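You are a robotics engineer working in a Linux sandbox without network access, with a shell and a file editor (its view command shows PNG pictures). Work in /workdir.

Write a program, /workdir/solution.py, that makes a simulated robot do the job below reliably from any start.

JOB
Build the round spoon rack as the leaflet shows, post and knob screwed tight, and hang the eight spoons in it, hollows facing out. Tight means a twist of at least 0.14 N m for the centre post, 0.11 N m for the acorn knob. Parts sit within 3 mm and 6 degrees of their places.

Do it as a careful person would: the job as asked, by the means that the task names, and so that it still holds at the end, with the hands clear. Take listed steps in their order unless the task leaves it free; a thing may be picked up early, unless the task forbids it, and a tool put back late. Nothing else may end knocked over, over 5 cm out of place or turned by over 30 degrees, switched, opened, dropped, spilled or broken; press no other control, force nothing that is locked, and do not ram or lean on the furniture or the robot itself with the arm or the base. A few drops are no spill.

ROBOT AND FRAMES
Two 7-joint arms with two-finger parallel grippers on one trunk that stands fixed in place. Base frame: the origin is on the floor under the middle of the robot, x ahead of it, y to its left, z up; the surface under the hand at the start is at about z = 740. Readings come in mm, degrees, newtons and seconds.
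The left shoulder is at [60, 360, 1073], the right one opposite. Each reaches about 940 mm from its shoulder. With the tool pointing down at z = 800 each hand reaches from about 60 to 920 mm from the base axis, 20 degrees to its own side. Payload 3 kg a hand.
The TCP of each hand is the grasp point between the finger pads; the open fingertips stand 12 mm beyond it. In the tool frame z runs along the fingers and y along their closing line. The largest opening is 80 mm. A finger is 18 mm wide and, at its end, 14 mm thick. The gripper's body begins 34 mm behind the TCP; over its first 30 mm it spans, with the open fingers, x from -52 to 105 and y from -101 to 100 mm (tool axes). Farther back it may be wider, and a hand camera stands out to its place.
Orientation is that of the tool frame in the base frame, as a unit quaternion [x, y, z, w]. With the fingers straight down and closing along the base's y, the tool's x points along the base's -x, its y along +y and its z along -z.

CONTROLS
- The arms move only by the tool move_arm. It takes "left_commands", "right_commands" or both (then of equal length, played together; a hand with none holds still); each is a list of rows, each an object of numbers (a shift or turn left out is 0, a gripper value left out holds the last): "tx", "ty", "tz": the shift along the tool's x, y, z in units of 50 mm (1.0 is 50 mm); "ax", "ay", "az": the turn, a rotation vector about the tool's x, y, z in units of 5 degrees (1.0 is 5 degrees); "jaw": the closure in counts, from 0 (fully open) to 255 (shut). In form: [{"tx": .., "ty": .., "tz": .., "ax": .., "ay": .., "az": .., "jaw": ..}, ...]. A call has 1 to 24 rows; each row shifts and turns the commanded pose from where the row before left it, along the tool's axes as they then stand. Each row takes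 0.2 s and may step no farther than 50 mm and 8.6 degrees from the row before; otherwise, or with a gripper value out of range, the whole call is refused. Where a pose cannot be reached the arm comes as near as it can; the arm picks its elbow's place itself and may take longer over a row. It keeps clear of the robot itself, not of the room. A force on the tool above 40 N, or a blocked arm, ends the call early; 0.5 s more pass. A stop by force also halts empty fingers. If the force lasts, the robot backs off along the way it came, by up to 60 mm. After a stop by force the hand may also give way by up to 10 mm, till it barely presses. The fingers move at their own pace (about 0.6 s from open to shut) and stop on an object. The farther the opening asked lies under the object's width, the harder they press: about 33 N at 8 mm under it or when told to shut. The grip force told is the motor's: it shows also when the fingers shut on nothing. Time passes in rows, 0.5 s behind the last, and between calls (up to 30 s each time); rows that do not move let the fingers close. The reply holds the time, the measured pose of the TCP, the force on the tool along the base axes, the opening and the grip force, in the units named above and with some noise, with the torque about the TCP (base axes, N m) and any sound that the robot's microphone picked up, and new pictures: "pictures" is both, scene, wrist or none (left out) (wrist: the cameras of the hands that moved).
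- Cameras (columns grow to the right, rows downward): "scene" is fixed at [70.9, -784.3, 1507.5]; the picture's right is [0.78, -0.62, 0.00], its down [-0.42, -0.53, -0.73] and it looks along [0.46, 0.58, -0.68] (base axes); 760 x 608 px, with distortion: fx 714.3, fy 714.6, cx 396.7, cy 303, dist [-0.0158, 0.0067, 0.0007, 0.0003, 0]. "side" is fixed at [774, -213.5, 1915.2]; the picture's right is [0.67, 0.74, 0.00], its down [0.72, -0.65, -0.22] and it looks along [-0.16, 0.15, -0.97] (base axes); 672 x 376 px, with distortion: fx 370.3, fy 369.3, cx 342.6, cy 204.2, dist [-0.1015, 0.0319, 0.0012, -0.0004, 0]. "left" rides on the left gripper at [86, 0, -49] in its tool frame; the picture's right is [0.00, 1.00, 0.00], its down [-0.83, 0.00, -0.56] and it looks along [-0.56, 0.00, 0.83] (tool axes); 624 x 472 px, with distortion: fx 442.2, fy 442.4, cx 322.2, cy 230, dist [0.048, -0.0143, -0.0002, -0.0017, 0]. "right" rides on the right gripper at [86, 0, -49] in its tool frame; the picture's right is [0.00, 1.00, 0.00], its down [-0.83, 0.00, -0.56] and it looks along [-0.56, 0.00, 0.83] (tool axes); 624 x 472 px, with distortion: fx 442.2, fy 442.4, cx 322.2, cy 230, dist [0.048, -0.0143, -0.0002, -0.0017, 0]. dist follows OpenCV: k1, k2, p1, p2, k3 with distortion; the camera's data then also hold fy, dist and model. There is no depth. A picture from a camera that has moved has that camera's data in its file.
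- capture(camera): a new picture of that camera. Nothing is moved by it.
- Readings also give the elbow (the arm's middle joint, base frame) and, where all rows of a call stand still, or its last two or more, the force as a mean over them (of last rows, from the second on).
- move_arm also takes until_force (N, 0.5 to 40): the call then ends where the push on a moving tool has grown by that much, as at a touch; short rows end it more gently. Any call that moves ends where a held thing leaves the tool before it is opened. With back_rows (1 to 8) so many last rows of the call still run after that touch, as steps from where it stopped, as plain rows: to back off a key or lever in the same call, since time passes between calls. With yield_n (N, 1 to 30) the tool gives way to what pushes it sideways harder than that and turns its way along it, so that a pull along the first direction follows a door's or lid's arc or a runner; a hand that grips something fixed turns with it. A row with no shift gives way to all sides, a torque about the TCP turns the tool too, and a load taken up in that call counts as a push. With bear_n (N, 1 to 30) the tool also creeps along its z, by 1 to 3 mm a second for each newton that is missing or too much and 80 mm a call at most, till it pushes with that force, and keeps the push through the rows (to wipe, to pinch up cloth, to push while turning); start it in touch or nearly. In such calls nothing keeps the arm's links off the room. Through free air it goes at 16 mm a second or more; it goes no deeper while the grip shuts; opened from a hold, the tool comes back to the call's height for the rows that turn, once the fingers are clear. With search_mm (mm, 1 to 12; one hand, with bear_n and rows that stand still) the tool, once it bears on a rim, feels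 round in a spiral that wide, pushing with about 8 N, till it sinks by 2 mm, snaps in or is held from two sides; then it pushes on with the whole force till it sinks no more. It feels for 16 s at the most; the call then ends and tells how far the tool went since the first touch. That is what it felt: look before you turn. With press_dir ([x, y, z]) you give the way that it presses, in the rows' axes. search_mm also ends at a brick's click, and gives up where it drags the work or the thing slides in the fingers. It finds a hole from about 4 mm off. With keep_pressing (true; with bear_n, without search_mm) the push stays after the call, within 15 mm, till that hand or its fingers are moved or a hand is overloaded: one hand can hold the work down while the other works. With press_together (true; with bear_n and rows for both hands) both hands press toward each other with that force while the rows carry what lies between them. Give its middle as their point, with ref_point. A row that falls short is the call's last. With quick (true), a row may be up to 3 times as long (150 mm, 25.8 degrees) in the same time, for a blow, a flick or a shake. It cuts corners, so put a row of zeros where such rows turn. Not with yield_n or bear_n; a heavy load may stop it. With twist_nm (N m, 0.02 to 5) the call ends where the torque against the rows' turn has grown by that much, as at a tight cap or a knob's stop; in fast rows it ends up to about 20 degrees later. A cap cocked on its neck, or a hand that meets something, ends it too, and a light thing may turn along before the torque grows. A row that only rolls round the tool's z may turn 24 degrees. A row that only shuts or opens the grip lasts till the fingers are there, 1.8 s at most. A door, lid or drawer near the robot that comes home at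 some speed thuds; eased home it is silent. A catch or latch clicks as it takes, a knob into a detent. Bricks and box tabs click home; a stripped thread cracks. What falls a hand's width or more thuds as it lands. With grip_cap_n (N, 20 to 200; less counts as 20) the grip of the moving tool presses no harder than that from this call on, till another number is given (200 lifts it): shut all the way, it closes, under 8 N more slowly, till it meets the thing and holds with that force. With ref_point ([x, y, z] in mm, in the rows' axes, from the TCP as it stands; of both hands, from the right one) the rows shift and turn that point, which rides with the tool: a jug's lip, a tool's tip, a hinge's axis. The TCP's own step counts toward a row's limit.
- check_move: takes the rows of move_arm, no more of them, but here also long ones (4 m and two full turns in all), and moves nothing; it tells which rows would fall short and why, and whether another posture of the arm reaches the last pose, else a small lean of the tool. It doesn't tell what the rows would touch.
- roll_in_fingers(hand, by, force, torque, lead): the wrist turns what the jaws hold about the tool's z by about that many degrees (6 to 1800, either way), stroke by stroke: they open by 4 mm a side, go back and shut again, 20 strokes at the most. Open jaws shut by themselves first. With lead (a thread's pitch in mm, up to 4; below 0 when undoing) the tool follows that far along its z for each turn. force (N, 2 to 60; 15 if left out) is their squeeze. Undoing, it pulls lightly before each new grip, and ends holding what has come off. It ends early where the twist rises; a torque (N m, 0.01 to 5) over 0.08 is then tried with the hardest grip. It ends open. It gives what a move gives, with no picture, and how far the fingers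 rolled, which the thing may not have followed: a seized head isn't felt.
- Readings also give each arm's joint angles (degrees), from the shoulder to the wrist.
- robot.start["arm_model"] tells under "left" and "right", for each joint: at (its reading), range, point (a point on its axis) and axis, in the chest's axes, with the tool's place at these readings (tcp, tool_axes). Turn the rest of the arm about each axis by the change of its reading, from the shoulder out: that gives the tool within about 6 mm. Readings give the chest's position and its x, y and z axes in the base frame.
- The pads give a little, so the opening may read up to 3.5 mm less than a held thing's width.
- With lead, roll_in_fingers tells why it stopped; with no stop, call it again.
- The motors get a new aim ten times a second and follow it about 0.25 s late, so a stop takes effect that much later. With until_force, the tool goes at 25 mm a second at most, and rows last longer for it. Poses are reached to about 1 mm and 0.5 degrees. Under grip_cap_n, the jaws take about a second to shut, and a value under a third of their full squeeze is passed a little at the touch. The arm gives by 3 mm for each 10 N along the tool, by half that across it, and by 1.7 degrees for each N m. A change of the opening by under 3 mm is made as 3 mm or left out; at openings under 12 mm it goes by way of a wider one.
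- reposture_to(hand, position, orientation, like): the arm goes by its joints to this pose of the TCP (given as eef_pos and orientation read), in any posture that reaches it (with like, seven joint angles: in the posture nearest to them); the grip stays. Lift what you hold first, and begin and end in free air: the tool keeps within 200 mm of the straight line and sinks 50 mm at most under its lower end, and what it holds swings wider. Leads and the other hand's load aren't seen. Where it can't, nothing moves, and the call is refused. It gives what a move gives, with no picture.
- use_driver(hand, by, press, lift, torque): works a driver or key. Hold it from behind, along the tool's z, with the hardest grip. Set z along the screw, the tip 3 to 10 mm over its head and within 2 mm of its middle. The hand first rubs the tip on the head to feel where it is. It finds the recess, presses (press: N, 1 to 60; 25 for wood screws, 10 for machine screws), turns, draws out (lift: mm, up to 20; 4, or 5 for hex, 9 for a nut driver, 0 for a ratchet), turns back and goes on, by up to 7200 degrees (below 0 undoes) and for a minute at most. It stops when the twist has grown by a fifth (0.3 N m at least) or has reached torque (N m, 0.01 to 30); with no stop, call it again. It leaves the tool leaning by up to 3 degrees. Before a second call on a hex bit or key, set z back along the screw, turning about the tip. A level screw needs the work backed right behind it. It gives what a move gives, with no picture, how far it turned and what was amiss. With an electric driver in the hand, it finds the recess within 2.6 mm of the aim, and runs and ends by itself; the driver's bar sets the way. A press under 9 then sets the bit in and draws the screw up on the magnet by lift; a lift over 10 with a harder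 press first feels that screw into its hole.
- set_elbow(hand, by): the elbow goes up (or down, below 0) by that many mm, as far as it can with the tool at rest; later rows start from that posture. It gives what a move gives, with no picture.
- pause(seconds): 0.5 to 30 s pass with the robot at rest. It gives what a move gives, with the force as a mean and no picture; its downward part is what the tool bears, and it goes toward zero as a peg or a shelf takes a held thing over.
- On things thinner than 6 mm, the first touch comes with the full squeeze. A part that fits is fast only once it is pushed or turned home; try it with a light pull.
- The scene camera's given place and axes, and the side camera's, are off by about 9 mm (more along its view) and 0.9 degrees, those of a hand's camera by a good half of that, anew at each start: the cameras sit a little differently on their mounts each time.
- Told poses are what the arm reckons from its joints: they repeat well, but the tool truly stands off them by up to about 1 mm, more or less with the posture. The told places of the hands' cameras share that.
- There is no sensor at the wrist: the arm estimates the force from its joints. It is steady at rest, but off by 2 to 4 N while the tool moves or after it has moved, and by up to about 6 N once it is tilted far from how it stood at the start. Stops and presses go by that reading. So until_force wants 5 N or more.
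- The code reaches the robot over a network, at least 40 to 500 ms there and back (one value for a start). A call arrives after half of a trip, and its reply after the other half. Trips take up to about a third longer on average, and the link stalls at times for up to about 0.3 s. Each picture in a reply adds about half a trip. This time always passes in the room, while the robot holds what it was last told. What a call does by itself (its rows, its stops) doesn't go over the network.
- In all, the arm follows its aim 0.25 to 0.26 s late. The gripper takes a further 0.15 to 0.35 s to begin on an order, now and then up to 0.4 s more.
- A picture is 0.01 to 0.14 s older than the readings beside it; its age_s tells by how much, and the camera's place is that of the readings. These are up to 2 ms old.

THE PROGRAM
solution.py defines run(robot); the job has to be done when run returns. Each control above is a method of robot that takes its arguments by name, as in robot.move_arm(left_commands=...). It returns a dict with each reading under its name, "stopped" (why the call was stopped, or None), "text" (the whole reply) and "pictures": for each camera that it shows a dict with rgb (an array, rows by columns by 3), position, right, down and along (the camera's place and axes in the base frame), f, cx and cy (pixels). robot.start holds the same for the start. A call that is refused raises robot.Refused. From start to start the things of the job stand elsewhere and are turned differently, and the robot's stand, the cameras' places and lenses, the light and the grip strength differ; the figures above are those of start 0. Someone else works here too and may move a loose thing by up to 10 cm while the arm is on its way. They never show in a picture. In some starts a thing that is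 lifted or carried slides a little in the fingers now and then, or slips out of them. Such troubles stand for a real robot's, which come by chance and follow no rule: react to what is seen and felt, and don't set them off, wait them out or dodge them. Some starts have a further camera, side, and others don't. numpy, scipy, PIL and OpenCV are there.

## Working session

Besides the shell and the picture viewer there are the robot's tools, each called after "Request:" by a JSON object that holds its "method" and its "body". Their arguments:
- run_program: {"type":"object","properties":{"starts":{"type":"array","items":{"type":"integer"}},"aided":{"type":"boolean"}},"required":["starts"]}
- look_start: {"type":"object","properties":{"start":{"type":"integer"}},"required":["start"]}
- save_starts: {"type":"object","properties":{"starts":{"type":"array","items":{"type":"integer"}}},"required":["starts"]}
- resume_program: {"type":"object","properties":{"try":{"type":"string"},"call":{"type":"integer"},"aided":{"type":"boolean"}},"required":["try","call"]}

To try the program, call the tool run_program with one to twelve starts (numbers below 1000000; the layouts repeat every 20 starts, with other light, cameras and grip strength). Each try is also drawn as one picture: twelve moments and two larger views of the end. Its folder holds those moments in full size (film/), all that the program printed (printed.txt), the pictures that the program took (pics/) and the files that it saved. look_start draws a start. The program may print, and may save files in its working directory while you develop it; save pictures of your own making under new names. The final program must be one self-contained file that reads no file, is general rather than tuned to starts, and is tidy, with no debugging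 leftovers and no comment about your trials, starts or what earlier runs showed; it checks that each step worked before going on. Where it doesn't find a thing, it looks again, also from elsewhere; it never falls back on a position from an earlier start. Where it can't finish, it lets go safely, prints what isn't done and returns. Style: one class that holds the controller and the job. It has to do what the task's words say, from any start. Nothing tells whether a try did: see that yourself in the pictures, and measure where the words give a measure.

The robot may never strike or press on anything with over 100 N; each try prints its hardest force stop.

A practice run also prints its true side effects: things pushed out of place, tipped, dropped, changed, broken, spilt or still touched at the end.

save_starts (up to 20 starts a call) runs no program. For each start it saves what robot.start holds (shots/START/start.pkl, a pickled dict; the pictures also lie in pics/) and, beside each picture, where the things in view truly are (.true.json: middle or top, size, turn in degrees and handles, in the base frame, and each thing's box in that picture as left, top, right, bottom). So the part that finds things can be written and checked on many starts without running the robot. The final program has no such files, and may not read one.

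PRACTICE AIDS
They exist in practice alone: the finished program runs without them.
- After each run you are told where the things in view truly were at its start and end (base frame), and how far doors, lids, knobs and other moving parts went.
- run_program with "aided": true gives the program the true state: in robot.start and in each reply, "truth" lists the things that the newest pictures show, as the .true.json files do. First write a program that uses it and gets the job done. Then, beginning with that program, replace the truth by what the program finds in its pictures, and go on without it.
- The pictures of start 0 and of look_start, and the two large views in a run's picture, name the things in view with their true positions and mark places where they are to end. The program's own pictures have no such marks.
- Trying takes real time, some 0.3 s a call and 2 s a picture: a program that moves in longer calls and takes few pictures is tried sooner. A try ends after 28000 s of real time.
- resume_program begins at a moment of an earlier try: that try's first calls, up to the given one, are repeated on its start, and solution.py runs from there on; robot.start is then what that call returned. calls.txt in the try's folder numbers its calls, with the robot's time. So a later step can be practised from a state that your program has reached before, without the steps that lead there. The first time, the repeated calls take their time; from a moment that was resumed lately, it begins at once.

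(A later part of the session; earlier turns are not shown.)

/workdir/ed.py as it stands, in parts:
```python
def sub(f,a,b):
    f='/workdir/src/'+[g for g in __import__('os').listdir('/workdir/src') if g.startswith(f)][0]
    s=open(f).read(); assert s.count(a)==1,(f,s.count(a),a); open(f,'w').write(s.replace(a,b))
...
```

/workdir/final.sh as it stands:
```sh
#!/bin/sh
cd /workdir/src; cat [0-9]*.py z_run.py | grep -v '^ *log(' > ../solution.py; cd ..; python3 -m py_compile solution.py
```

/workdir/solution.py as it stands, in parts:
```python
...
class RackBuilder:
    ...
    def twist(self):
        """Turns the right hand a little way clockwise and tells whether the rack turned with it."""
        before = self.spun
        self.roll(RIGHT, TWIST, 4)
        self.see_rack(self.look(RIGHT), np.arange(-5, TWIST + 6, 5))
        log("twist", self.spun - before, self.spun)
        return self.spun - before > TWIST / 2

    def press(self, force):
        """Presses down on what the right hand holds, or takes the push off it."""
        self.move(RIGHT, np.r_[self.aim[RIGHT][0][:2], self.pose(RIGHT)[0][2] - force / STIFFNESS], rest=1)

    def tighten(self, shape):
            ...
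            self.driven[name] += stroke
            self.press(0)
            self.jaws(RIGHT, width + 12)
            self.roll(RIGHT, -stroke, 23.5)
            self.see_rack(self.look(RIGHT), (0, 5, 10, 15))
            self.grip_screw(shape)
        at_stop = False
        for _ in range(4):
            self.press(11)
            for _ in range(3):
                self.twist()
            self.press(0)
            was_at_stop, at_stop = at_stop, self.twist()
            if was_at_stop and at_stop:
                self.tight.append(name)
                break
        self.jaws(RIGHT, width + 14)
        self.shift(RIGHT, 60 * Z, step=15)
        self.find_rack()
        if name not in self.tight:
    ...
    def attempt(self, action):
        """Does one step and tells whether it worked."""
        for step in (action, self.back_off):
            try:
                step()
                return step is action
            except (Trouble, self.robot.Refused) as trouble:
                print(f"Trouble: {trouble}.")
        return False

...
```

```bash
cd /workdir && cat src/40_look.py; cat ed.py; cat mk.sh; cat lg.sh
```

```text
    # ------------------------------------------------------------ looking

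    def picture(self, hand):
        return self.robot.capture(camera=hand)["pictures"][hand]

    def look(self, hand):
        return self.read_views([(hand, self.picture(hand))])[0]

    def aim_camera(self, hand, target, distance, heading=None, lean=PLUMB):
        """Points the hand's camera at the target, as nearly in the wanted way as it can."""
        swings = (0, -30, 30, -60, 60, -90, 90) if heading is None else (0, -15, 15, -30, 30)
        self.reach(hand, [(abs(swing) / (60 if heading is None else 10) + abs(more_lean) / 8 + farther / 40,
                           [viewpoint(target, distance + farther, (heading or 0) + swing, lean + more_lean)])
                          for swing in swings for more_lean in (0, -12, -24) for farther in (0, 60, 120)])

    def sweep(self):
        """Pictures of the whole table, also of what lies under the rack, each with the hand that took it."""
        pictures = []
        for hand, rows, slants in ((LEFT, (350, 50), (-80,)), (RIGHT, (-200, -520), (80, 0))):
            self.park(OTHER[hand])
            shots = [(np.array([x, y, TABLE]), 490, 0, PLUMB) for x, y in zip((420, 750, 750, 420), np.repeat(rows, 2))]
            shots += [(self.rack[0] - WHEEL_HEIGHT * Z, 400, heading, 0) for heading in slants if self.rack]
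            for shot in shots:
                with suppress(OutOfReach):
                    self.aim_camera(hand, *shot)
                    pictures.append((hand, self.picture(hand)))
        return pictures

    def read_views(self, pictures):
        return [read_view(picture, self.mount[hand], self.table[hand], self.rack) for hand, picture in pictures]

    def mounted(self, shape):
        return [seat for other, seat in self.built if other is shape]

    def open_seats(self, shape):
        filled = self.mounted(shape)
        return [seat for seat in SEATS[shape.name] if all(length(seat[0] - other[0]) > 1 for other in filled)]

    def holds(self, shape):
        return any(held and held.shape is shape for held in self.held.values())

    def spot(self, shape, views, middle, reach, slack=0.0):
        """Finds the loose parts of one kind around the middle and notes them in place of what was noted there."""
        count = shape.count - len(self.mounted(shape)) - self.holds(shape)
        taken = self.solids(but=("block", "spindle") if shape in (BLOCK, SPINDLE) else (shape.name,))
        stored = [(hole, np.eye(3)) for block in self.loose["block"] for hole in placed(BLOCK_HOLES, block)]
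        found = recognise(shape, stored * (shape is SPINDLE), views)[:count]
        if len(found) < count:
            taken += [solid for pose in found for solid in solids_of(shape, pose)]
            poses = [pose for rests in shape.rests for pose in candidates(shape, views, rests, middle, reach, taken)]
            found = (found + recognise(shape, poses, views, slack))[:count]
        unseen = [pose for pose in self.loose[shape.name]
                  if np.any(np.abs(placed(shape.middle, pose) - middle)[:2] > np.subtract(reach, 10))
                  and all(length(pose[0] - other[0]) > 20 for other in found)]
        self.loose[shape.name] = (found + unseen)[:count]
        return found

    def take_stock(self, views):
        """Notes the loose parts and the free ground that views of the whole table show."""
        self.loose, self.stale = {shape.name: [] for shape in KINDS}, False
        for shape in KINDS:
            if len(self.mounted(shape)) < shape.count:
                self.spot(shape, views, WORKSPACE, EXTENT)
        bare = ndimage.binary_closing(sum(level_maps([view], GROUND)["table"] > 0.6 for view in views))
        for solid in self.solids(but=("rack", "block", "spoon", "spindle"))[len(self.leaflet):]:
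            bare |= distance_to(solid, GROUND) < 4
        self.room = CELL * ndimage.distance_transform_edt(bare)

    def survey(self):
        """Calibrates both hand cameras and notes what lies on the table."""
        pictures = self.sweep()
        self.table = {hand: table_colour([picture for taker, picture in pictures if taker == hand]) for hand in HANDS}
        views = self.read_views(pictures)
        self.take_stock(views)
        for edge, axes in candidates(LEAFLET_EDGE, views, *LEAFLET_EDGE.rests, [800, -100], [220, 380])[:1]:
            leaning = axes @ turn(Y, 30)
            self.leaflet = [box(edge + 150 * leaning[:, 2], [8, 235, 160], leaning)]
        self.calibrate_camera(RIGHT, WHEEL, [8, 8, 0.5, 0.1, 0.1, 3])
        self.calibrate_camera(LEFT, SPOON, [8, 8, 6, 1, 1, 3])
        self.take_stock(self.read_views(pictures))
        self.calibrated = True

    def calibrate_camera(self, hand, shape, play):
        """Works out the camera's mount from views of the marks on parts of one kind."""
        self.park(OTHER[hand])
        for _ in range(3):
            self.search(shape, hand, slack=8)
            poses = sorted(self.loose[shape.name], key=lambda pose: pose[0][0])[:4]
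            target = np.mean([placed(shape.marks.mean(0), pose) for pose in poses], 0)
            sightings = []
            for distance, heading, lean in ((280, 0, PLUMB), (210, 60, 20), (220, 0, 0), (210, -70, 20), (170, 0, 28)):
                try:
                    self.aim_camera(hand, target, distance, heading, lean)
                except OutOfReach:
                    continue
                view = self.look(hand)
                matches = [match_on_table(shape, pose, view, slack=10) for pose in poses]
                sightings.append((view, [alike(shape, match.pose, pose) if match.marks >= 4 else None
                                         for match, pose in zip(matches, poses)]))
            result = calibrate(shape, poses, sightings, play)
            if result.met >= 36 and result.share > 0.85:
                self.mount[hand] = result.mount
                return
        raise Trouble(f"the {hand} camera could not be calibrated")

    def search(self, shape, hand, near=None, slack=0.0, anywhere=False):
        """Looks for a kind of part from above where it was last seen, then all over the table."""
        known = self.loose[shape.name]
        if near is None and known:
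            near = placed(shape.middle, known[0])
        if near is not None and not anywhere:
            for looker in (hand, OTHER[hand]):
                try:
                    self.park(OTHER[looker])
                    self.aim_camera(looker, np.r_[near[:2], TABLE], 360)
                except OutOfReach:
                    continue
                views = [self.look(looker)]
                if shape is SPINDLE:
                    self.spot(BLOCK, views, near, 170)
                if self.spot(shape, views, near, 130, slack):
                    return
                break
        self.take_stock(self.read_views(self.sweep()))
        if not self.loose[shape.name]:
            raise Trouble(f"no {shape.name} is to be seen")

    def see_load(self, hand, view):
        """Measures how the held part sits in the fingers."""
        held, tool = self.held[hand], self.pose(hand)
        pivot, best = chained(tool, (held.pivot, np.eye(3))), None
        for slide, pitch in product((0, 5, -5, 11), (0, 4, -4, 9, -9)):
            guess = nudged(chained(tool, held.taken), np.r_[-slide * tool[1][2], 0, pitch, 0], pivot)
            match = fit(held.shape, guess, [view], LOAD_PLAY, pivot)
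            match.worth = worth(match) - np.sqrt(abs(slide) + abs(pitch)) / 25
            best = match if best is None or match.worth > best.worth else best
            if best.worth > {"spindle": 0.8, "spoon": 1.05}.get(held.shape.name, 0.45):
                break
        if convincing(held.shape, best, nails=4):
            held.pose = relative(tool, best.pose)
        return best

    def see_slide(self):
        """Measures how far the left hand's spoon has slid. Only its handle shows, which tells no small tilt."""
        held = self.held[LEFT]
        self.see_load(LEFT, self.look(LEFT))
        shift, swing = relative(held.taken, held.pose)
        if tilt_of(swing) < 7:
            held.pose = placed(shift * Z, held.taken), held.taken[1]

    def see_rack(self, view, turns=(0,), guess=None):
        """Measures where the mounted wheel is, which may have been turned clockwise by about one of the angles.

        Only the outer nails tell a turn from one that is half a step greater.
        """
        def off(axes, other):
            return heading_of(other[:, 0] @ axes)

        def turned_by(pose, angle):
            return fit(shape, (pose[0], pose[1] @ turn(Z, -angle)), [view], [3, 3, 0.3, 0, 0, 2])

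        shape, start = CAGE if self.mounted(CROWN) else WHEEL, guess or self.rack
        matches = [match for angle in turns for match in [turned_by(start, angle)]
                   if match.marks >= 4 and abs(off(match.pose[1], start[1]) - angle) < 5]
        if not matches:
            return False
        expected = self.rack[0], self.rack[1] @ turn(Z, 0 if guess else -np.mean(turns))
        best = max(matches, key=lambda match: match.marks - abs(wrapped(off(match.pose[1], expected[1]), 45)) / 30)
        other = turned_by(best.pose, 22.5)
        place, axes = other.pose if other.marks > best.marks + 1 else best.pose
        found = alike(WHEEL, (np.r_[place[:2], TABLE + WHEEL_HEIGHT], axes), expected)
        self.spun += off(found[1], self.rack[1])
        self.rack = found
        return True

    def find_rack(self):
        """Looks for the rack from above, or at a slant under its crown, and gives the view."""
        shape, lean, more = (CAGE, 15, 90) if self.mounted(CROWN) else (WHEEL, PLUMB, 0)
        self.park(LEFT)
        for distance, heading in ((250 + more, None), (400, 40), (400, -40)):
            self.aim_camera(RIGHT, self.rack[0], distance, heading, lean)
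            view, place = self.look(RIGHT), self.rack[0]
            guess = nail_pattern(shape, view, place[2], place, 300)
            if guess and self.see_rack(view, (0, 22.5), guess):
                return view if length(self.rack[0] - place) < 25 else self.find_rack()
        raise Trouble("the wheel is not to be seen on its foot")

    def note_seats(self, shape, seats):
        self.stale |= len(seats) < len(self.mounted(shape))
        self.built = [entry for entry in self.built if entry[0] is not shape] + [(shape, seat) for seat in seats]

    def count_spindles(self):
        """Notes which holes of the wheel hold a spindle; gives their seats and how far each top is off its place."""
        view, leans = self.find_rack(), []
        for seat in SEATS["spindle"]:
            for rise, tilts in ((0, np.r_[[0 * Z], ring(3.5, 6)]), (6, np.r_[ring(5, 4), ring(12, 8)])):
                match = match_tilted(SPINDLE, chained(self.rack, seat), view, TENON / 2, product([rise], tilts),
                                     [0.1, 0.1, 0.5 + rise / 4, 3, 3, 0])
                log("spindle", match.outline, match.pose[1][:, 2] * 71)
                if convincing(SPINDLE, match):
                    leans.append((seat, (SPINDLE.height - TENON / 2) * match.pose[1][:, 2] @ self.rack[1] * [1, 1, 0]))
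                    break
        self.note_seats(SPINDLE, [seat for seat, _ in leans])
        return leans

    def count_spoons(self):
        """Notes which slots of the wheel hold a spoon."""
        self.find_rack()
        self.aim_camera(RIGHT, self.rack[0], 360)
        view = self.look(RIGHT)
        bowl = brick((-3,), (-6, 0, 6), (116, 124, 132))
        pixels = project(view, np.array([placed(bowl, chained(self.rack, seat)) for seat in SEATS["spoon"]]))
        boxwood = sample(view.shades["wood"] - view.shades["red"], pixels).mean(1)
        log("spoons", *boxwood)
        self.note_seats(SPOON, [seat for seat, share in zip(SEATS["spoon"], boxwood) if share > 0.5])

    def check_rack(self):
        """Measures the rack's place from where the right hand is, and gives the view."""
        view = self.look(RIGHT)
        if not self.see_rack(view, (0, 4, -4)):
            self.shift(RIGHT, 50 * Z, step=15)
            self.find_rack()
            raise Trouble("the rack is not where it was")
        return view
def sub(f,a,b):
    f='/workdir/src/'+[g for g in __import__('os').listdir('/workdir/src') if g.startswith(f)][0]
    s=open(f).read(); assert s.count(a)==1,(f,s.count(a),a); open(f,'w').write(s.replace(a,b))
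def between(f,a,b,new):
    f='/workdir/src/'+[g for g in __import__('os').listdir('/workdir/src') if g.startswith(f)][0]
    s=open(f).read(); assert s.count(a)==1,(f,s.count(a),a); i=s.index(a); j=s.index(b,i+1) if b else len(s); open(f,'w').write(s[:i]+new+s[j:])
#!/bin/sh
cd /workdir/src; cat [0-9]*.py "$@" > ../solution.py; cd ..; python3 -m py_compile solution.py
#!/bin/sh
# lg.sh RUN FROM TO [regex]
sed -E "s/ t[0-9.]+ / /; s/\{'until_force': ([0-9.]+)\}/uf\1/; s/, /,/g; s/ +/ /g; s/\. move //" /workdir/runs/$1*/log.txt | awk -v a=$2 -v b=$3 '$1>=a && $1<=b' | grep -E "${4:-.}" | cut -c1-${W:-130}
```

```bash
cd /workdir && cat src/15_parts.py; cat src/x_dev.py src/x3.py src/x9.py src/z_run.py; ls runs | tail -30
```

```text
# ---------------------------------------------------------------- the parts, each with z along its axis

def turned(*profile):
    """Convex pieces of a turned part from (height, radius) pairs."""
    rings = [ring(radius, 48 if radius > 20 else 24) + height * Z for height, radius in profile]
    return [np.r_[low, high] for low, high in zip(rings, rings[1:])]


def brick(xs, ys, zs):
    return np.array(list(product(xs, ys, zs)), float)


def standing(headings=(0,)):
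    return [(TABLE, turn(Z, heading)) for heading in headings]


def lying(height, headings=(0,), dip=0.0, roll=0.0):
    return [(TABLE + height, turn(Z, heading) @ turn(Y, 90 + dip) @ turn(Z, roll)) for heading in headings]


def part(name, pieces, shade, rests, bulk=(), count=1, marks=(), mark=None, upper=None, lower=None, step=1):
    """A kind of part.

    rests are the ways in which it may lie on the table, and bulk the cylinders (from, to, radius) that
    cover it. marks are small spots of another hue; mark gives the way the hue differs and their radius.
    upper and lower tell where (place on its axis, width) it is held when upright and when lying.
    It fits its place again after each turn by step.
    """
    points = np.concatenate(pieces)
    spread = length(points[:, :2])
    return Record(name=name, pieces=pieces, shade=shade, rests=rests, bulk=bulk, count=count,
                  marks=np.reshape(marks, (-1, 3)), mark=mark, upper=upper, lower=lower, step=step,
                  middle=np.average(points, 0, spread ** 2), radius=spread.max(), height=points[:, 2].max())


TRAY, WHEEL_HEIGHT, STUD_LENGTH = 17.5, 125.0, 34.0
NAIL, DIAMOND = (-1, 2.2), (1, 2.1)
HALF_SPINDLE = [(0, 2.5), (1.5, 3.5), (10, 3.5), (10, 6.6), (13, 6.6), (15.5, 4.8), (18, 5.9), (21.5, 4.4), (29, 6.4),
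                (34, 4.8), (36.8, 6.9)]
BOWL = np.concatenate([ring(1, 32) @ np.array([[0, 18, 0], [0, 0, 27.5], [0, 0, 0]]) * size + [depth, 0, 128.5]
                       for depth, size in ((3, 1), (0, 0.96), (-4, 0.78), (-7, 0.4))])

FOOT = part("foot", turned((0, 65), (8, 65), (14, 50), (26, 21), (36, 11), (68, 17.5), (98, 10), (111, 9), (120, 22),
                           (125, 22), (125, 3.9), (157, 3.9), (159, 2.7)),
            "solid", [standing()], [(0, 30, 65), (30, 159, 22)])
WHEEL = part("wheel", turned((0, 96), (12, 96)), "red", [standing()], [(0, 12, 98), (12, 26, 18)],
             marks=np.r_[ring(32, 16), ring(66, 16), ring(82, 8, 22.5)] + 12 * Z, mark=NAIL, upper=(26, 36))
CROWN = part("crown", turned((0, 61), (10, 61)), "red", [standing()], [(0, 10, 63), (10, 22, 18)],
             marks=ring(32, 16) + 10 * Z, mark=NAIL, upper=(23.8, 36), step=45)
POST = part("post", turned((0, 14), (10, 14), (15, 10.8), (21, 13), (27, 10.8), (32, 14), (42, 14),
                           (42, 3.7), (69, 3.7), (72, 2.2)),
            "wood", [lying(14, range(0, 360, 10)), standing()], [(0, 72, 14)], upper=(43, 28), lower=(6, 28))
KNOB = part("knob", turned((0, 14), (14, 14), (17.5, 8.5), (23, 11.3), (27, 12), (31, 10.3), (40, 2)),
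            "wood", [lying(16, range(0, 360, 15), dip=8), standing()], [(0, 40, 14)], upper=(16, 28), lower=(3, 28))
SPINDLE = part("spindle", turned(*HALF_SPINDLE, *[(76 - z, r) for z, r in HALF_SPINDLE[::-1]]),
               "pale", [lying(6.5, range(-120, 60, 6)), standing()], [(0, 76, 6.5)], 8, upper=(66, 13), lower=(18, 13))
# A spoon's origin is the end of its handle, and its hollow faces along x.
SPOON = part("spoon", [brick((-2.7, 2.7), (-5.4, 5.4), (0.8, 102)), brick((-4.2, 4.2), (-8.8, 8.8), (92, 97)), BOWL],
             "pale", [lying(TRAY, range(0, 360, 5), roll=180)], [(0, 100, 7), (105, 156, 18)], 8,
             [(3, 0, z) for z in (26, 38, 50, 62)], DIAMOND, upper=(133.5, 36), lower=(70, 11), step=360)
# The ways (height of the origin, axes) in which a spoon lies on a tray or on the table, with its hollow up or
# down, and a spindle on the table, on the block or on the mounted wheel.
ON_WHEEL = lying(WHEEL_HEIGHT + 18.5, range(0, 180, 6))
BEDS = {"spoon": lying(TRAY, roll=180) + lying(2.7, dip=-2.7, roll=180) + lying(3.5),
        "spindle": lying(6.5) + lying(22.5) + ON_WHEEL[:1]}
# Further places (on the axis, width) by which a lying part can be drawn out of a narrow spot.
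HOLDS = {"spoon": [(15, 11), (128, 36)], "spindle": [(38, 13), (58, 13)], "post": [(36, 28)], "knob": []}
BLOCK = part("block", [brick((-82, 82), (-40, 40), (0, 16))], "wood", [standing(range(0, 180, 6))], [(0, 16, 42)])
LEAFLET_EDGE = part("leaflet", [brick((0, 40), (-213, 213), (0, 1))], "solid", [standing(range(-40, 41, 3))])

# The nails that show once the crown is on.
CAGE = part("cage", WHEEL.pieces, "red", [], marks=np.r_[CROWN.marks + 68 * Z, WHEEL.marks[16:]], mark=NAIL)

KINDS = WHEEL, CROWN, FOOT, BLOCK, SPOON, POST, KNOB, SPINDLE

BLOCK_HOLES = brick((-63, -21, 21, 63), (-22, 22), (6,))
# How far from the rack's axis a thing has to lie for a hand to get down to it beside the wheel.
HAND_ROOM = 205.0
TENON, HANDLE, THREAD, RIM = 10.0, 92.0, 8.0, 2.5
# The pitch of each thread and the angle through which it runs to its stop.
THREADS = {"post": (2.0, 1440.0), "knob": (1.25, 2160.0)}
FIRST_STROKE, TWIST = 260.0, 15.0
# Where the parts belong, in the frame of the wheel on its foot.
SEATS = {"foot": [(-WHEEL_HEIGHT * Z, np.eye(3))], "wheel": [(0 * Z, np.eye(3))], "post": [(26 * Z, np.eye(3))],
         "crown": [(68 * Z, np.eye(3))], "knob": [(90 * Z, np.eye(3))],
         "spindle": [(spoke + (12 - TENON) * Z, np.eye(3)) for spoke in ring(50, 8, 22.5)],
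         "spoon": [(spoke + (12 - HANDLE) * Z, turn(Z, heading_of(spoke))) for spoke in ring(82, 8)]}
# Level discs (height over the wheel's seat, radius) that hide from a camera what the rack hides.
RACK_DISCS = (-90, 25), (-60, 20), (-30, 20), (0, 100), (12, 100), (45, 90), (80, 85)
# Where a spoon may be brought before it goes over its slot, in the frame of its seat, best first.
GATES = np.array([[45, 0, HANDLE + 40], [0, 0, HANDLE + 70], [45, 0, HANDLE + 20]])
# How the hand may lean to take a lying part; a part that is to be passed on leaves room for less.
PASSING_LEANS, MOVING_LEANS = (0, -12, 10, -24), (0, 14, -14, 28, -26, 40, 48, 62)
# A part has entered its place once no more than this share of the way in is left.
ENTERED = 0.72
# The spots around a measured place at which a part is tried, in turn.
TRIALS = np.r_[np.zeros((2, 3)), ring(1.3, 2), ring(1.3, 2, 90), ring(2.0, 4, 45)]


def solids_of(shape, pose):
    return [box(placed((low + high) / 2 * Z, pose), [45 * (shape is BLOCK), 0, (high - low) / 2], pose[1], radius)
            for low, high, radius in shape.bulk]


def balls_of(shape, pose):
    return [(*placed(spoke + z * Z, pose), min(radius, 18)) for low, high, radius in shape.bulk
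            for z in np.linspace(low + 6, high - 6, 1 + int((high - low) / 18))
            for spoke in (ring(radius - 18, 16) if radius > 18 else np.zeros((1, 3)))]


def holds_of(shape, pose):
    """The ways (hold, skew of the jaws) to take a part that is only to be moved, best first."""
    if is_upright(pose):
        return [(shape.upper, 0)]
    holds = [shape.lower] + HOLDS[shape.name]
    by_ends = [((shape.height / 2, shape.height), 90)] * (shape is POST or shape is SPINDLE)
    return [(hold, 0) for hold in holds] + by_ends + [(hold, skew) for skew in (22, -22, 42, -42) for hold in holds]


def opening_for(width, skew):
    return min(80, width + (11 if width < 20 else 18) + 18 * bool(skew))


def is_upright(pose):
    return pose[1][2, 2] > 0.8


def bearing(pose):
    return heading_of(pose[1][:, 0 if is_upright(pose) else 2])


# ================================================================ dev harness
import pickle, functools, os, time as _time, traceback as _tb
np.set_printoptions(precision=1, suppress=True, linewidth=250)
_LOG = open('log.txt', 'w', buffering=1)
_S = Record(wall={}, t0=_time.time(), calls=0, depth=0, pics=0, b=None, drop=0, seen=None, plan=None)
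def _fmt(v):
    if isinstance(v, Record):
        if hasattr(v, 'pieces'): return v.name
        if hasattr(v, 'picture'): return 'view%s' % v.picture.get('n', '')
        return '{' + ' '.join(f'{k}={_fmt(x)}' for k, x in vars(v).items()) + '}'
    if isinstance(v, np.ndarray):
        if v.shape == (3, 3):
            return f'<x{heading_of(v[:,0]):.1f} z{np.round(v[:,2]*57.3,1).tolist()}>'
        return str(np.round(v, 2 if v.size == 6 else 1).tolist()) if v.size < 10 else f'arr{v.shape}'
    if isinstance(v, (list, tuple)): return '(' + ','.join(_fmt(x) for x in v[:8]) + ('..' if len(v) > 8 else '') + ')'
    if isinstance(v, (float, np.floating)): return f'{v:.2f}'
    if callable(v): return v.__name__
    return str(v)
def log(*a): _LOG.write(f'{_S.calls:4d} ' + ' ' * _S.depth + ' '.join(_fmt(x) for x in a) + '\n')
class _Robot:
    def __init__(s, r): s.r = r; s.start = r.start; s.Refused = r.Refused
    def __getattr__(s, n):
        def call(**k):
            t0 = _time.time()
            if _S.drop and (o := _inject(s, n, k)): return o
            try: out = getattr(s.r, n)(**k)
            except s.Refused as e: log('REFUSED', n, str(e)[:150]); raise
            _S.calls += 1; _S.wall[n] = _S.wall.get(n, 0) + _time.time() - t0
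            if n == 'capture':
                _S.pics += 1; p = out['pictures'][k['camera']]; p['n'] = _S.calls
                pickle.dump((k['camera'], {**p, 'rgb': cv2.imencode('.jpg', p['rgb'], [1, 97, cv2.IMWRITE_JPEG_SAMPLING_FACTOR, cv2.IMWRITE_JPEG_SAMPLING_FACTOR_444])[1]}, _S.b.mount[k['camera']] if k['camera'] in HANDS else 0, _S.b.table.get(k['camera'])), open(f'p{_S.calls}.pkl', 'wb'))
                if 'truth' in out: pickle.dump(out['truth'], open(f'truth{_S.calls}.pkl', 'wb'))
                return out
            h = k.get('hand') or ('left' if 'left_commands' in k else 'right')
            snd = [l for l in out['text'].split('\n') if 'sound' in l or 'hear' in l]
            o = {a: b for a, b in k.items() if a not in ('hand', 'position', 'orientation', 'like') and 'commands' not in a}
            _LOG.write(f"{_S.calls:4d} " + ' ' * _S.depth + f". {n[:4]} {h[0]} {out[h+'_eef_pos']} F{out[h+'_contact_force']} Tz{out[h+'_wrist_torque'][2]} w{out[h+'_width']} q{np.round(out[h+'_joint angles']).astype(int).tolist()} t{out['time']} {o or ''} {'STOP '+out['stopped'][:110] if out['stopped'] else ''} {snd or ''}\n")
            return out
        return call
def _wrap(f, name, method=True):
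    @functools.wraps(f)
    def g(*a, **k):
        args = a[1:] if method else a
        if method and name in CHECKPOINTS:
            st = {n: v for n, v in vars(a[0]).items() if n not in ('robot', 'now', 'arm')}
            st['built'] = [(s.name, p) for s, p in st['built']]
            st['held'] = {h: v and {**vars(v), 'shape': v.shape.name} for h, v in st['held'].items()}
            pickle.dump(st, open(f'ck{_S.calls}.pkl', 'wb'))
            log('wall', round(_time.time() - _S.t0), 'cpu', round(_time.process_time()), {a: round(b) for a, b in _S.wall.items()})
        if method: log('>', name, *args, *[f'{n}={_fmt(v)}' for n, v in k.items()])
        _S.depth += 1
        try: out = f(*a, **k)
        except Trouble as e: _S.depth -= 1; log('!', name, type(e).__name__, e); raise
        _S.depth -= 1
        if out is not None: log('<', name, *([] if method else args[:1]), '=', out)
        return out
    return g
CHECKPOINTS = ('attempt',)
_QUIET = 'holds room_at note_seats obstruction rack_handle mounted open_seats near_slots steps_left roll see_rack twist spot loose_parts hemmed_in empty_hands grips tool_for takes table_edge free_spots pose posture width force send move keep_aim check_hold shift jaws solids carried clearance rate route travel picture look read_views reach park aim_camera sweep __init__'.split()
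for _n, _f in list(vars(RackBuilder).items()):
    if callable(_f) and _n not in _QUIET: setattr(RackBuilder, _n, _wrap(_f, _n))
for _n in ('calibrate',): globals()[_n] = _wrap(globals()[_n], _n, False)
def builder(robot, resume=None):
    b = _S.b = RackBuilder(_Robot(robot))
    if resume:
        st = pickle.load(open(f'/workdir/runs/{resume[0]}/ck{resume[1]}.pkl', 'rb')); K = {s.name: s for s in KINDS}
        st['built'] = [(K[n], p) for n, p in st['built']]
        st['held'] = {h: v and Record(**{**v, 'shape': K[v['shape']]}) for h, v in st['held'].items()}
        vars(b).update(st); _S.calls = resume[1]
    return b
def steps(b, n):
    for _ in range(n):
        if b.steps_left(): b.attempt(b.steps_left()[0][1])
    b.attempt(lambda: None)

def _inject(s, n, k):
    b = _S.b; h = k.get('hand') or ('left' if 'left_commands' in k else 'right'); held = b.held[h]
    if not held or n not in ('reposture_to', 'move_arm'): return
    if held is not _S.seen and not (b.held[LEFT] and b.held[RIGHT]):
        _S.seen = held; p = _S.drop * (0.4 if held.shape.mark is NAIL else 0.6 if held.shape is not SPINDLE else 1)
        _S.plan = _S.rng.choice(['lift', 'travel', 'travel', 'travel', 'travel']) if _S.rng.random() < p else None; _S.n = 0
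    _S.n += 1
    if not (_S.plan == 'travel' and n == 'reposture_to' or _S.plan == 'lift' and _S.n == 2 and h + '_commands' in k and not b.held[OTHER[h]]): return
    plan, _S.plan, keep, _S.drop = _S.plan, None, _S.drop, 0
    way = Z
    if plan == 'travel':
        f = _S.rng.uniform(0.05, 0.75); q = b.posture(h) + np.outer([f, f + 0.05], np.array(k['like']) - b.posture(h))
        ps, ax = tool_poses(b.arm[h], q); way = unit(ps[1] - ps[0])
        try: b.now = s.reposture_to(hand=h, position=ps[0].tolist(), orientation=Rotation.from_matrix(ax[0]).as_quat().tolist(), like=q[0].tolist())
        except s.Refused: pass
    rows = rows_of([np.r_[way @ b.pose(h)[1] * 14, 0 * Z]] * 3); rows[0]['jaw'] = 255 * (1 - (held.width + 14) / 80)
    s.move_arm(**{h + '_commands': rows}); out = s.move_arm(**{h + '_commands': [{'jaw': 255}]})
    log('DROP', held.shape.name, h, plan, out[h + '_eef_pos']); _S.drop = keep
    return {**out, 'stopped': 'the held thing left the tool'}
def run(robot):
    builder(robot).do_job()
def run(robot):
    b = builder(robot, ('053_start158', 199))
    shape = POST
    def tz(): return b.now['right_wrist_torque'][2]
    def truth(tag):
        T = {}
        for cam in ('scene', 'right'):
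            for t in b.robot.capture(camera=cam)['truth']:
                T.setdefault(t['name'], t)
        g = lambda k: next((t for n, t in T.items() if k in n), None)
        a = {k: g(k) and [v for n, v in g(k).items() if 'turn' in n or 'yaw' in n][0] for k in ('foot', 'large', 'post')}
        if not hasattr(truth, 'x'): truth.x = 1; print(g('post'))
        print(tag, 'F %.1f T %.2f' % (b.force(RIGHT)[2], tz()), a, 'post-foot', a['post'] is not None and round(wrapped(a['post'] - a['foot']), 1), 'wheel-foot', round(wrapped(a['large'] - a['foot']), 1), 'hand-post', a['post'] is not None and round(wrapped(heading_of(b.pose(RIGHT)[1][:, 0]) - a['post']), 1))
    name, width, (pitch, run) = shape.name, shape.upper[1], THREADS[shape.name]
    b.grip_screw(shape, afresh=True)
    run -= 45
    while (stroke := min(240, run - b.driven[name])) > 1:
        b.press(5); b.roll(RIGHT, stroke, 16, pitch); b.driven[name] += stroke; b.press(0)
        b.jaws(RIGHT, width + 12); b.roll(RIGHT, -stroke, 23.5); b.see_rack(b.look(RIGHT), (0, 5, 10, 15)); b.grip_screw(shape)
    truth('start')
    for push in (-2, -2, -2, -2, -2, -2, 0, 0, 5, 5, 11, 11, 11, 16, 16, 16):
        b.press(push); b.roll(RIGHT, 15, 4); truth(push)
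    b.press(0); b.jaws(RIGHT, 42); b.shift(RIGHT, 60 * Z, step=15); truth('end')


def run(robot):
    RackBuilder(robot).do_job()
052_start155
052_start156
052_start157
053_start158
053_start159
053_start160
053_start161
053_start162
053_start163
053_start164
053_start165
053_start169
053_start173
053_start175
053_start177
054_start180
054_start181
054_start182
054_start183
054_start184
054_start185
054_start186
054_start187
054_start188
054_start189
054_start190
054_start191
055_start158
056_start158
057_start158
```

```bash
cd /workdir && python3 - <<'E'
exec(open('ed.py').read())
sub('60',"""            self.press(11)
            for _ in range(3):
                self.twist()
""","""            for push in (11, 15, 15):
                self.press(push)
                self.twist()
""")
sub('60',"except (Trouble, self.robot.Refused) as trouble:","except (Trouble, self.robot.Refused, ValueError, LookupError) as trouble:")
E
./final.sh; awk 'length>120' solution.py; wc solution.py; grep -n 'log(' solution.py; python3 -m pyflakes solution.py 2>/dev/null; cat runs/057_start158/printed.txt | cut -c1-220
```

```text
  1968  12549 102424 solution.py
351:    red, green, blue = np.log(colour).transpose(2, 0, 1)
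None
start F 0.5 T -0.12 {'foot': 42.0, 'large': -68.0, 'post': None} post-foot False wheel-foot -110.0 hand-post False
-2 F -3.3 T -0.13 {'foot': 42.0, 'large': -68.0, 'post': None} post-foot False wheel-foot -110.0 hand-post False
-2 F -2.1 T -0.12 {'foot': 38.0, 'large': -72.0, 'post': None} post-foot False wheel-foot -110.0 hand-post False
-2 F -4.2 T -0.23 {'foot': 24.0, 'large': -85.0, 'post': None} post-foot False wheel-foot -109.0 hand-post False
-2 F -3.5 T -0.17 {'foot': 10.0, 'large': -99.0, 'post': None} post-foot False wheel-foot -109.0 hand-post False
-2 F -6.2 T -0.08 {'foot': -4.0, 'large': -113.0, 'post': None} post-foot False wheel-foot -109.0 hand-post False
-2 F -4.0 T -0.05 {'foot': -18.0, 'large': -127.0, 'post': None} post-foot False wheel-foot -109.0 hand-post False
0 F 0.1 T -0.17 {'foot': -28.0, 'large': -137.0, 'post': None} post-foot False wheel-foot -109.0 hand-post False
0 F -0.3 T -0.09 {'foot': -43.0, 'large': -151.0, 'post': None} post-foot False wheel-foot -108.0 hand-post False
5 F 3.6 T 0.11 {'foot': -48.0, 'large': -156.0, 'post': None} post-foot False wheel-foot -108.0 hand-post False
5 F 4.3 T 0.08 {'foot': -62.0, 'large': -170.0, 'post': None} post-foot False wheel-foot -108.0 hand-post False
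11 F 9.3 T 0.14 {'foot': -76.0, 'large': 177.0, 'post': None} post-foot False wheel-foot -107.0 hand-post False
11 F 9.5 T 0.09 {'foot': -89.0, 'large': 164.0, 'post': None} post-foot False wheel-foot -107.0 hand-post False
11 F 8.9 T 0.17 {'foot': -104.0, 'large': 150.0, 'post': None} post-foot False wheel-foot -106.0 hand-post False
16 F 13.5 T 0.08 {'foot': -117.0, 'large': 137.0, 'post': None} post-foot False wheel-foot -106.0 hand-post False
16 F 14.3 T 0.08 {'foot': -117.0, 'large': 137.0, 'post': None} post-foot False wheel-foot -106.0 hand-post False
16 F 15.4 T 0.14 {'foot': -124.0, 'large': 132.0, 'post': None} post-foot False wheel-foot -104.0 hand-post False
end F -0.7 T -0.10 {'foot': -124.0, 'large': 131.0, 'post': None} post-foot False wheel-foot -105.0 hand-post False
```

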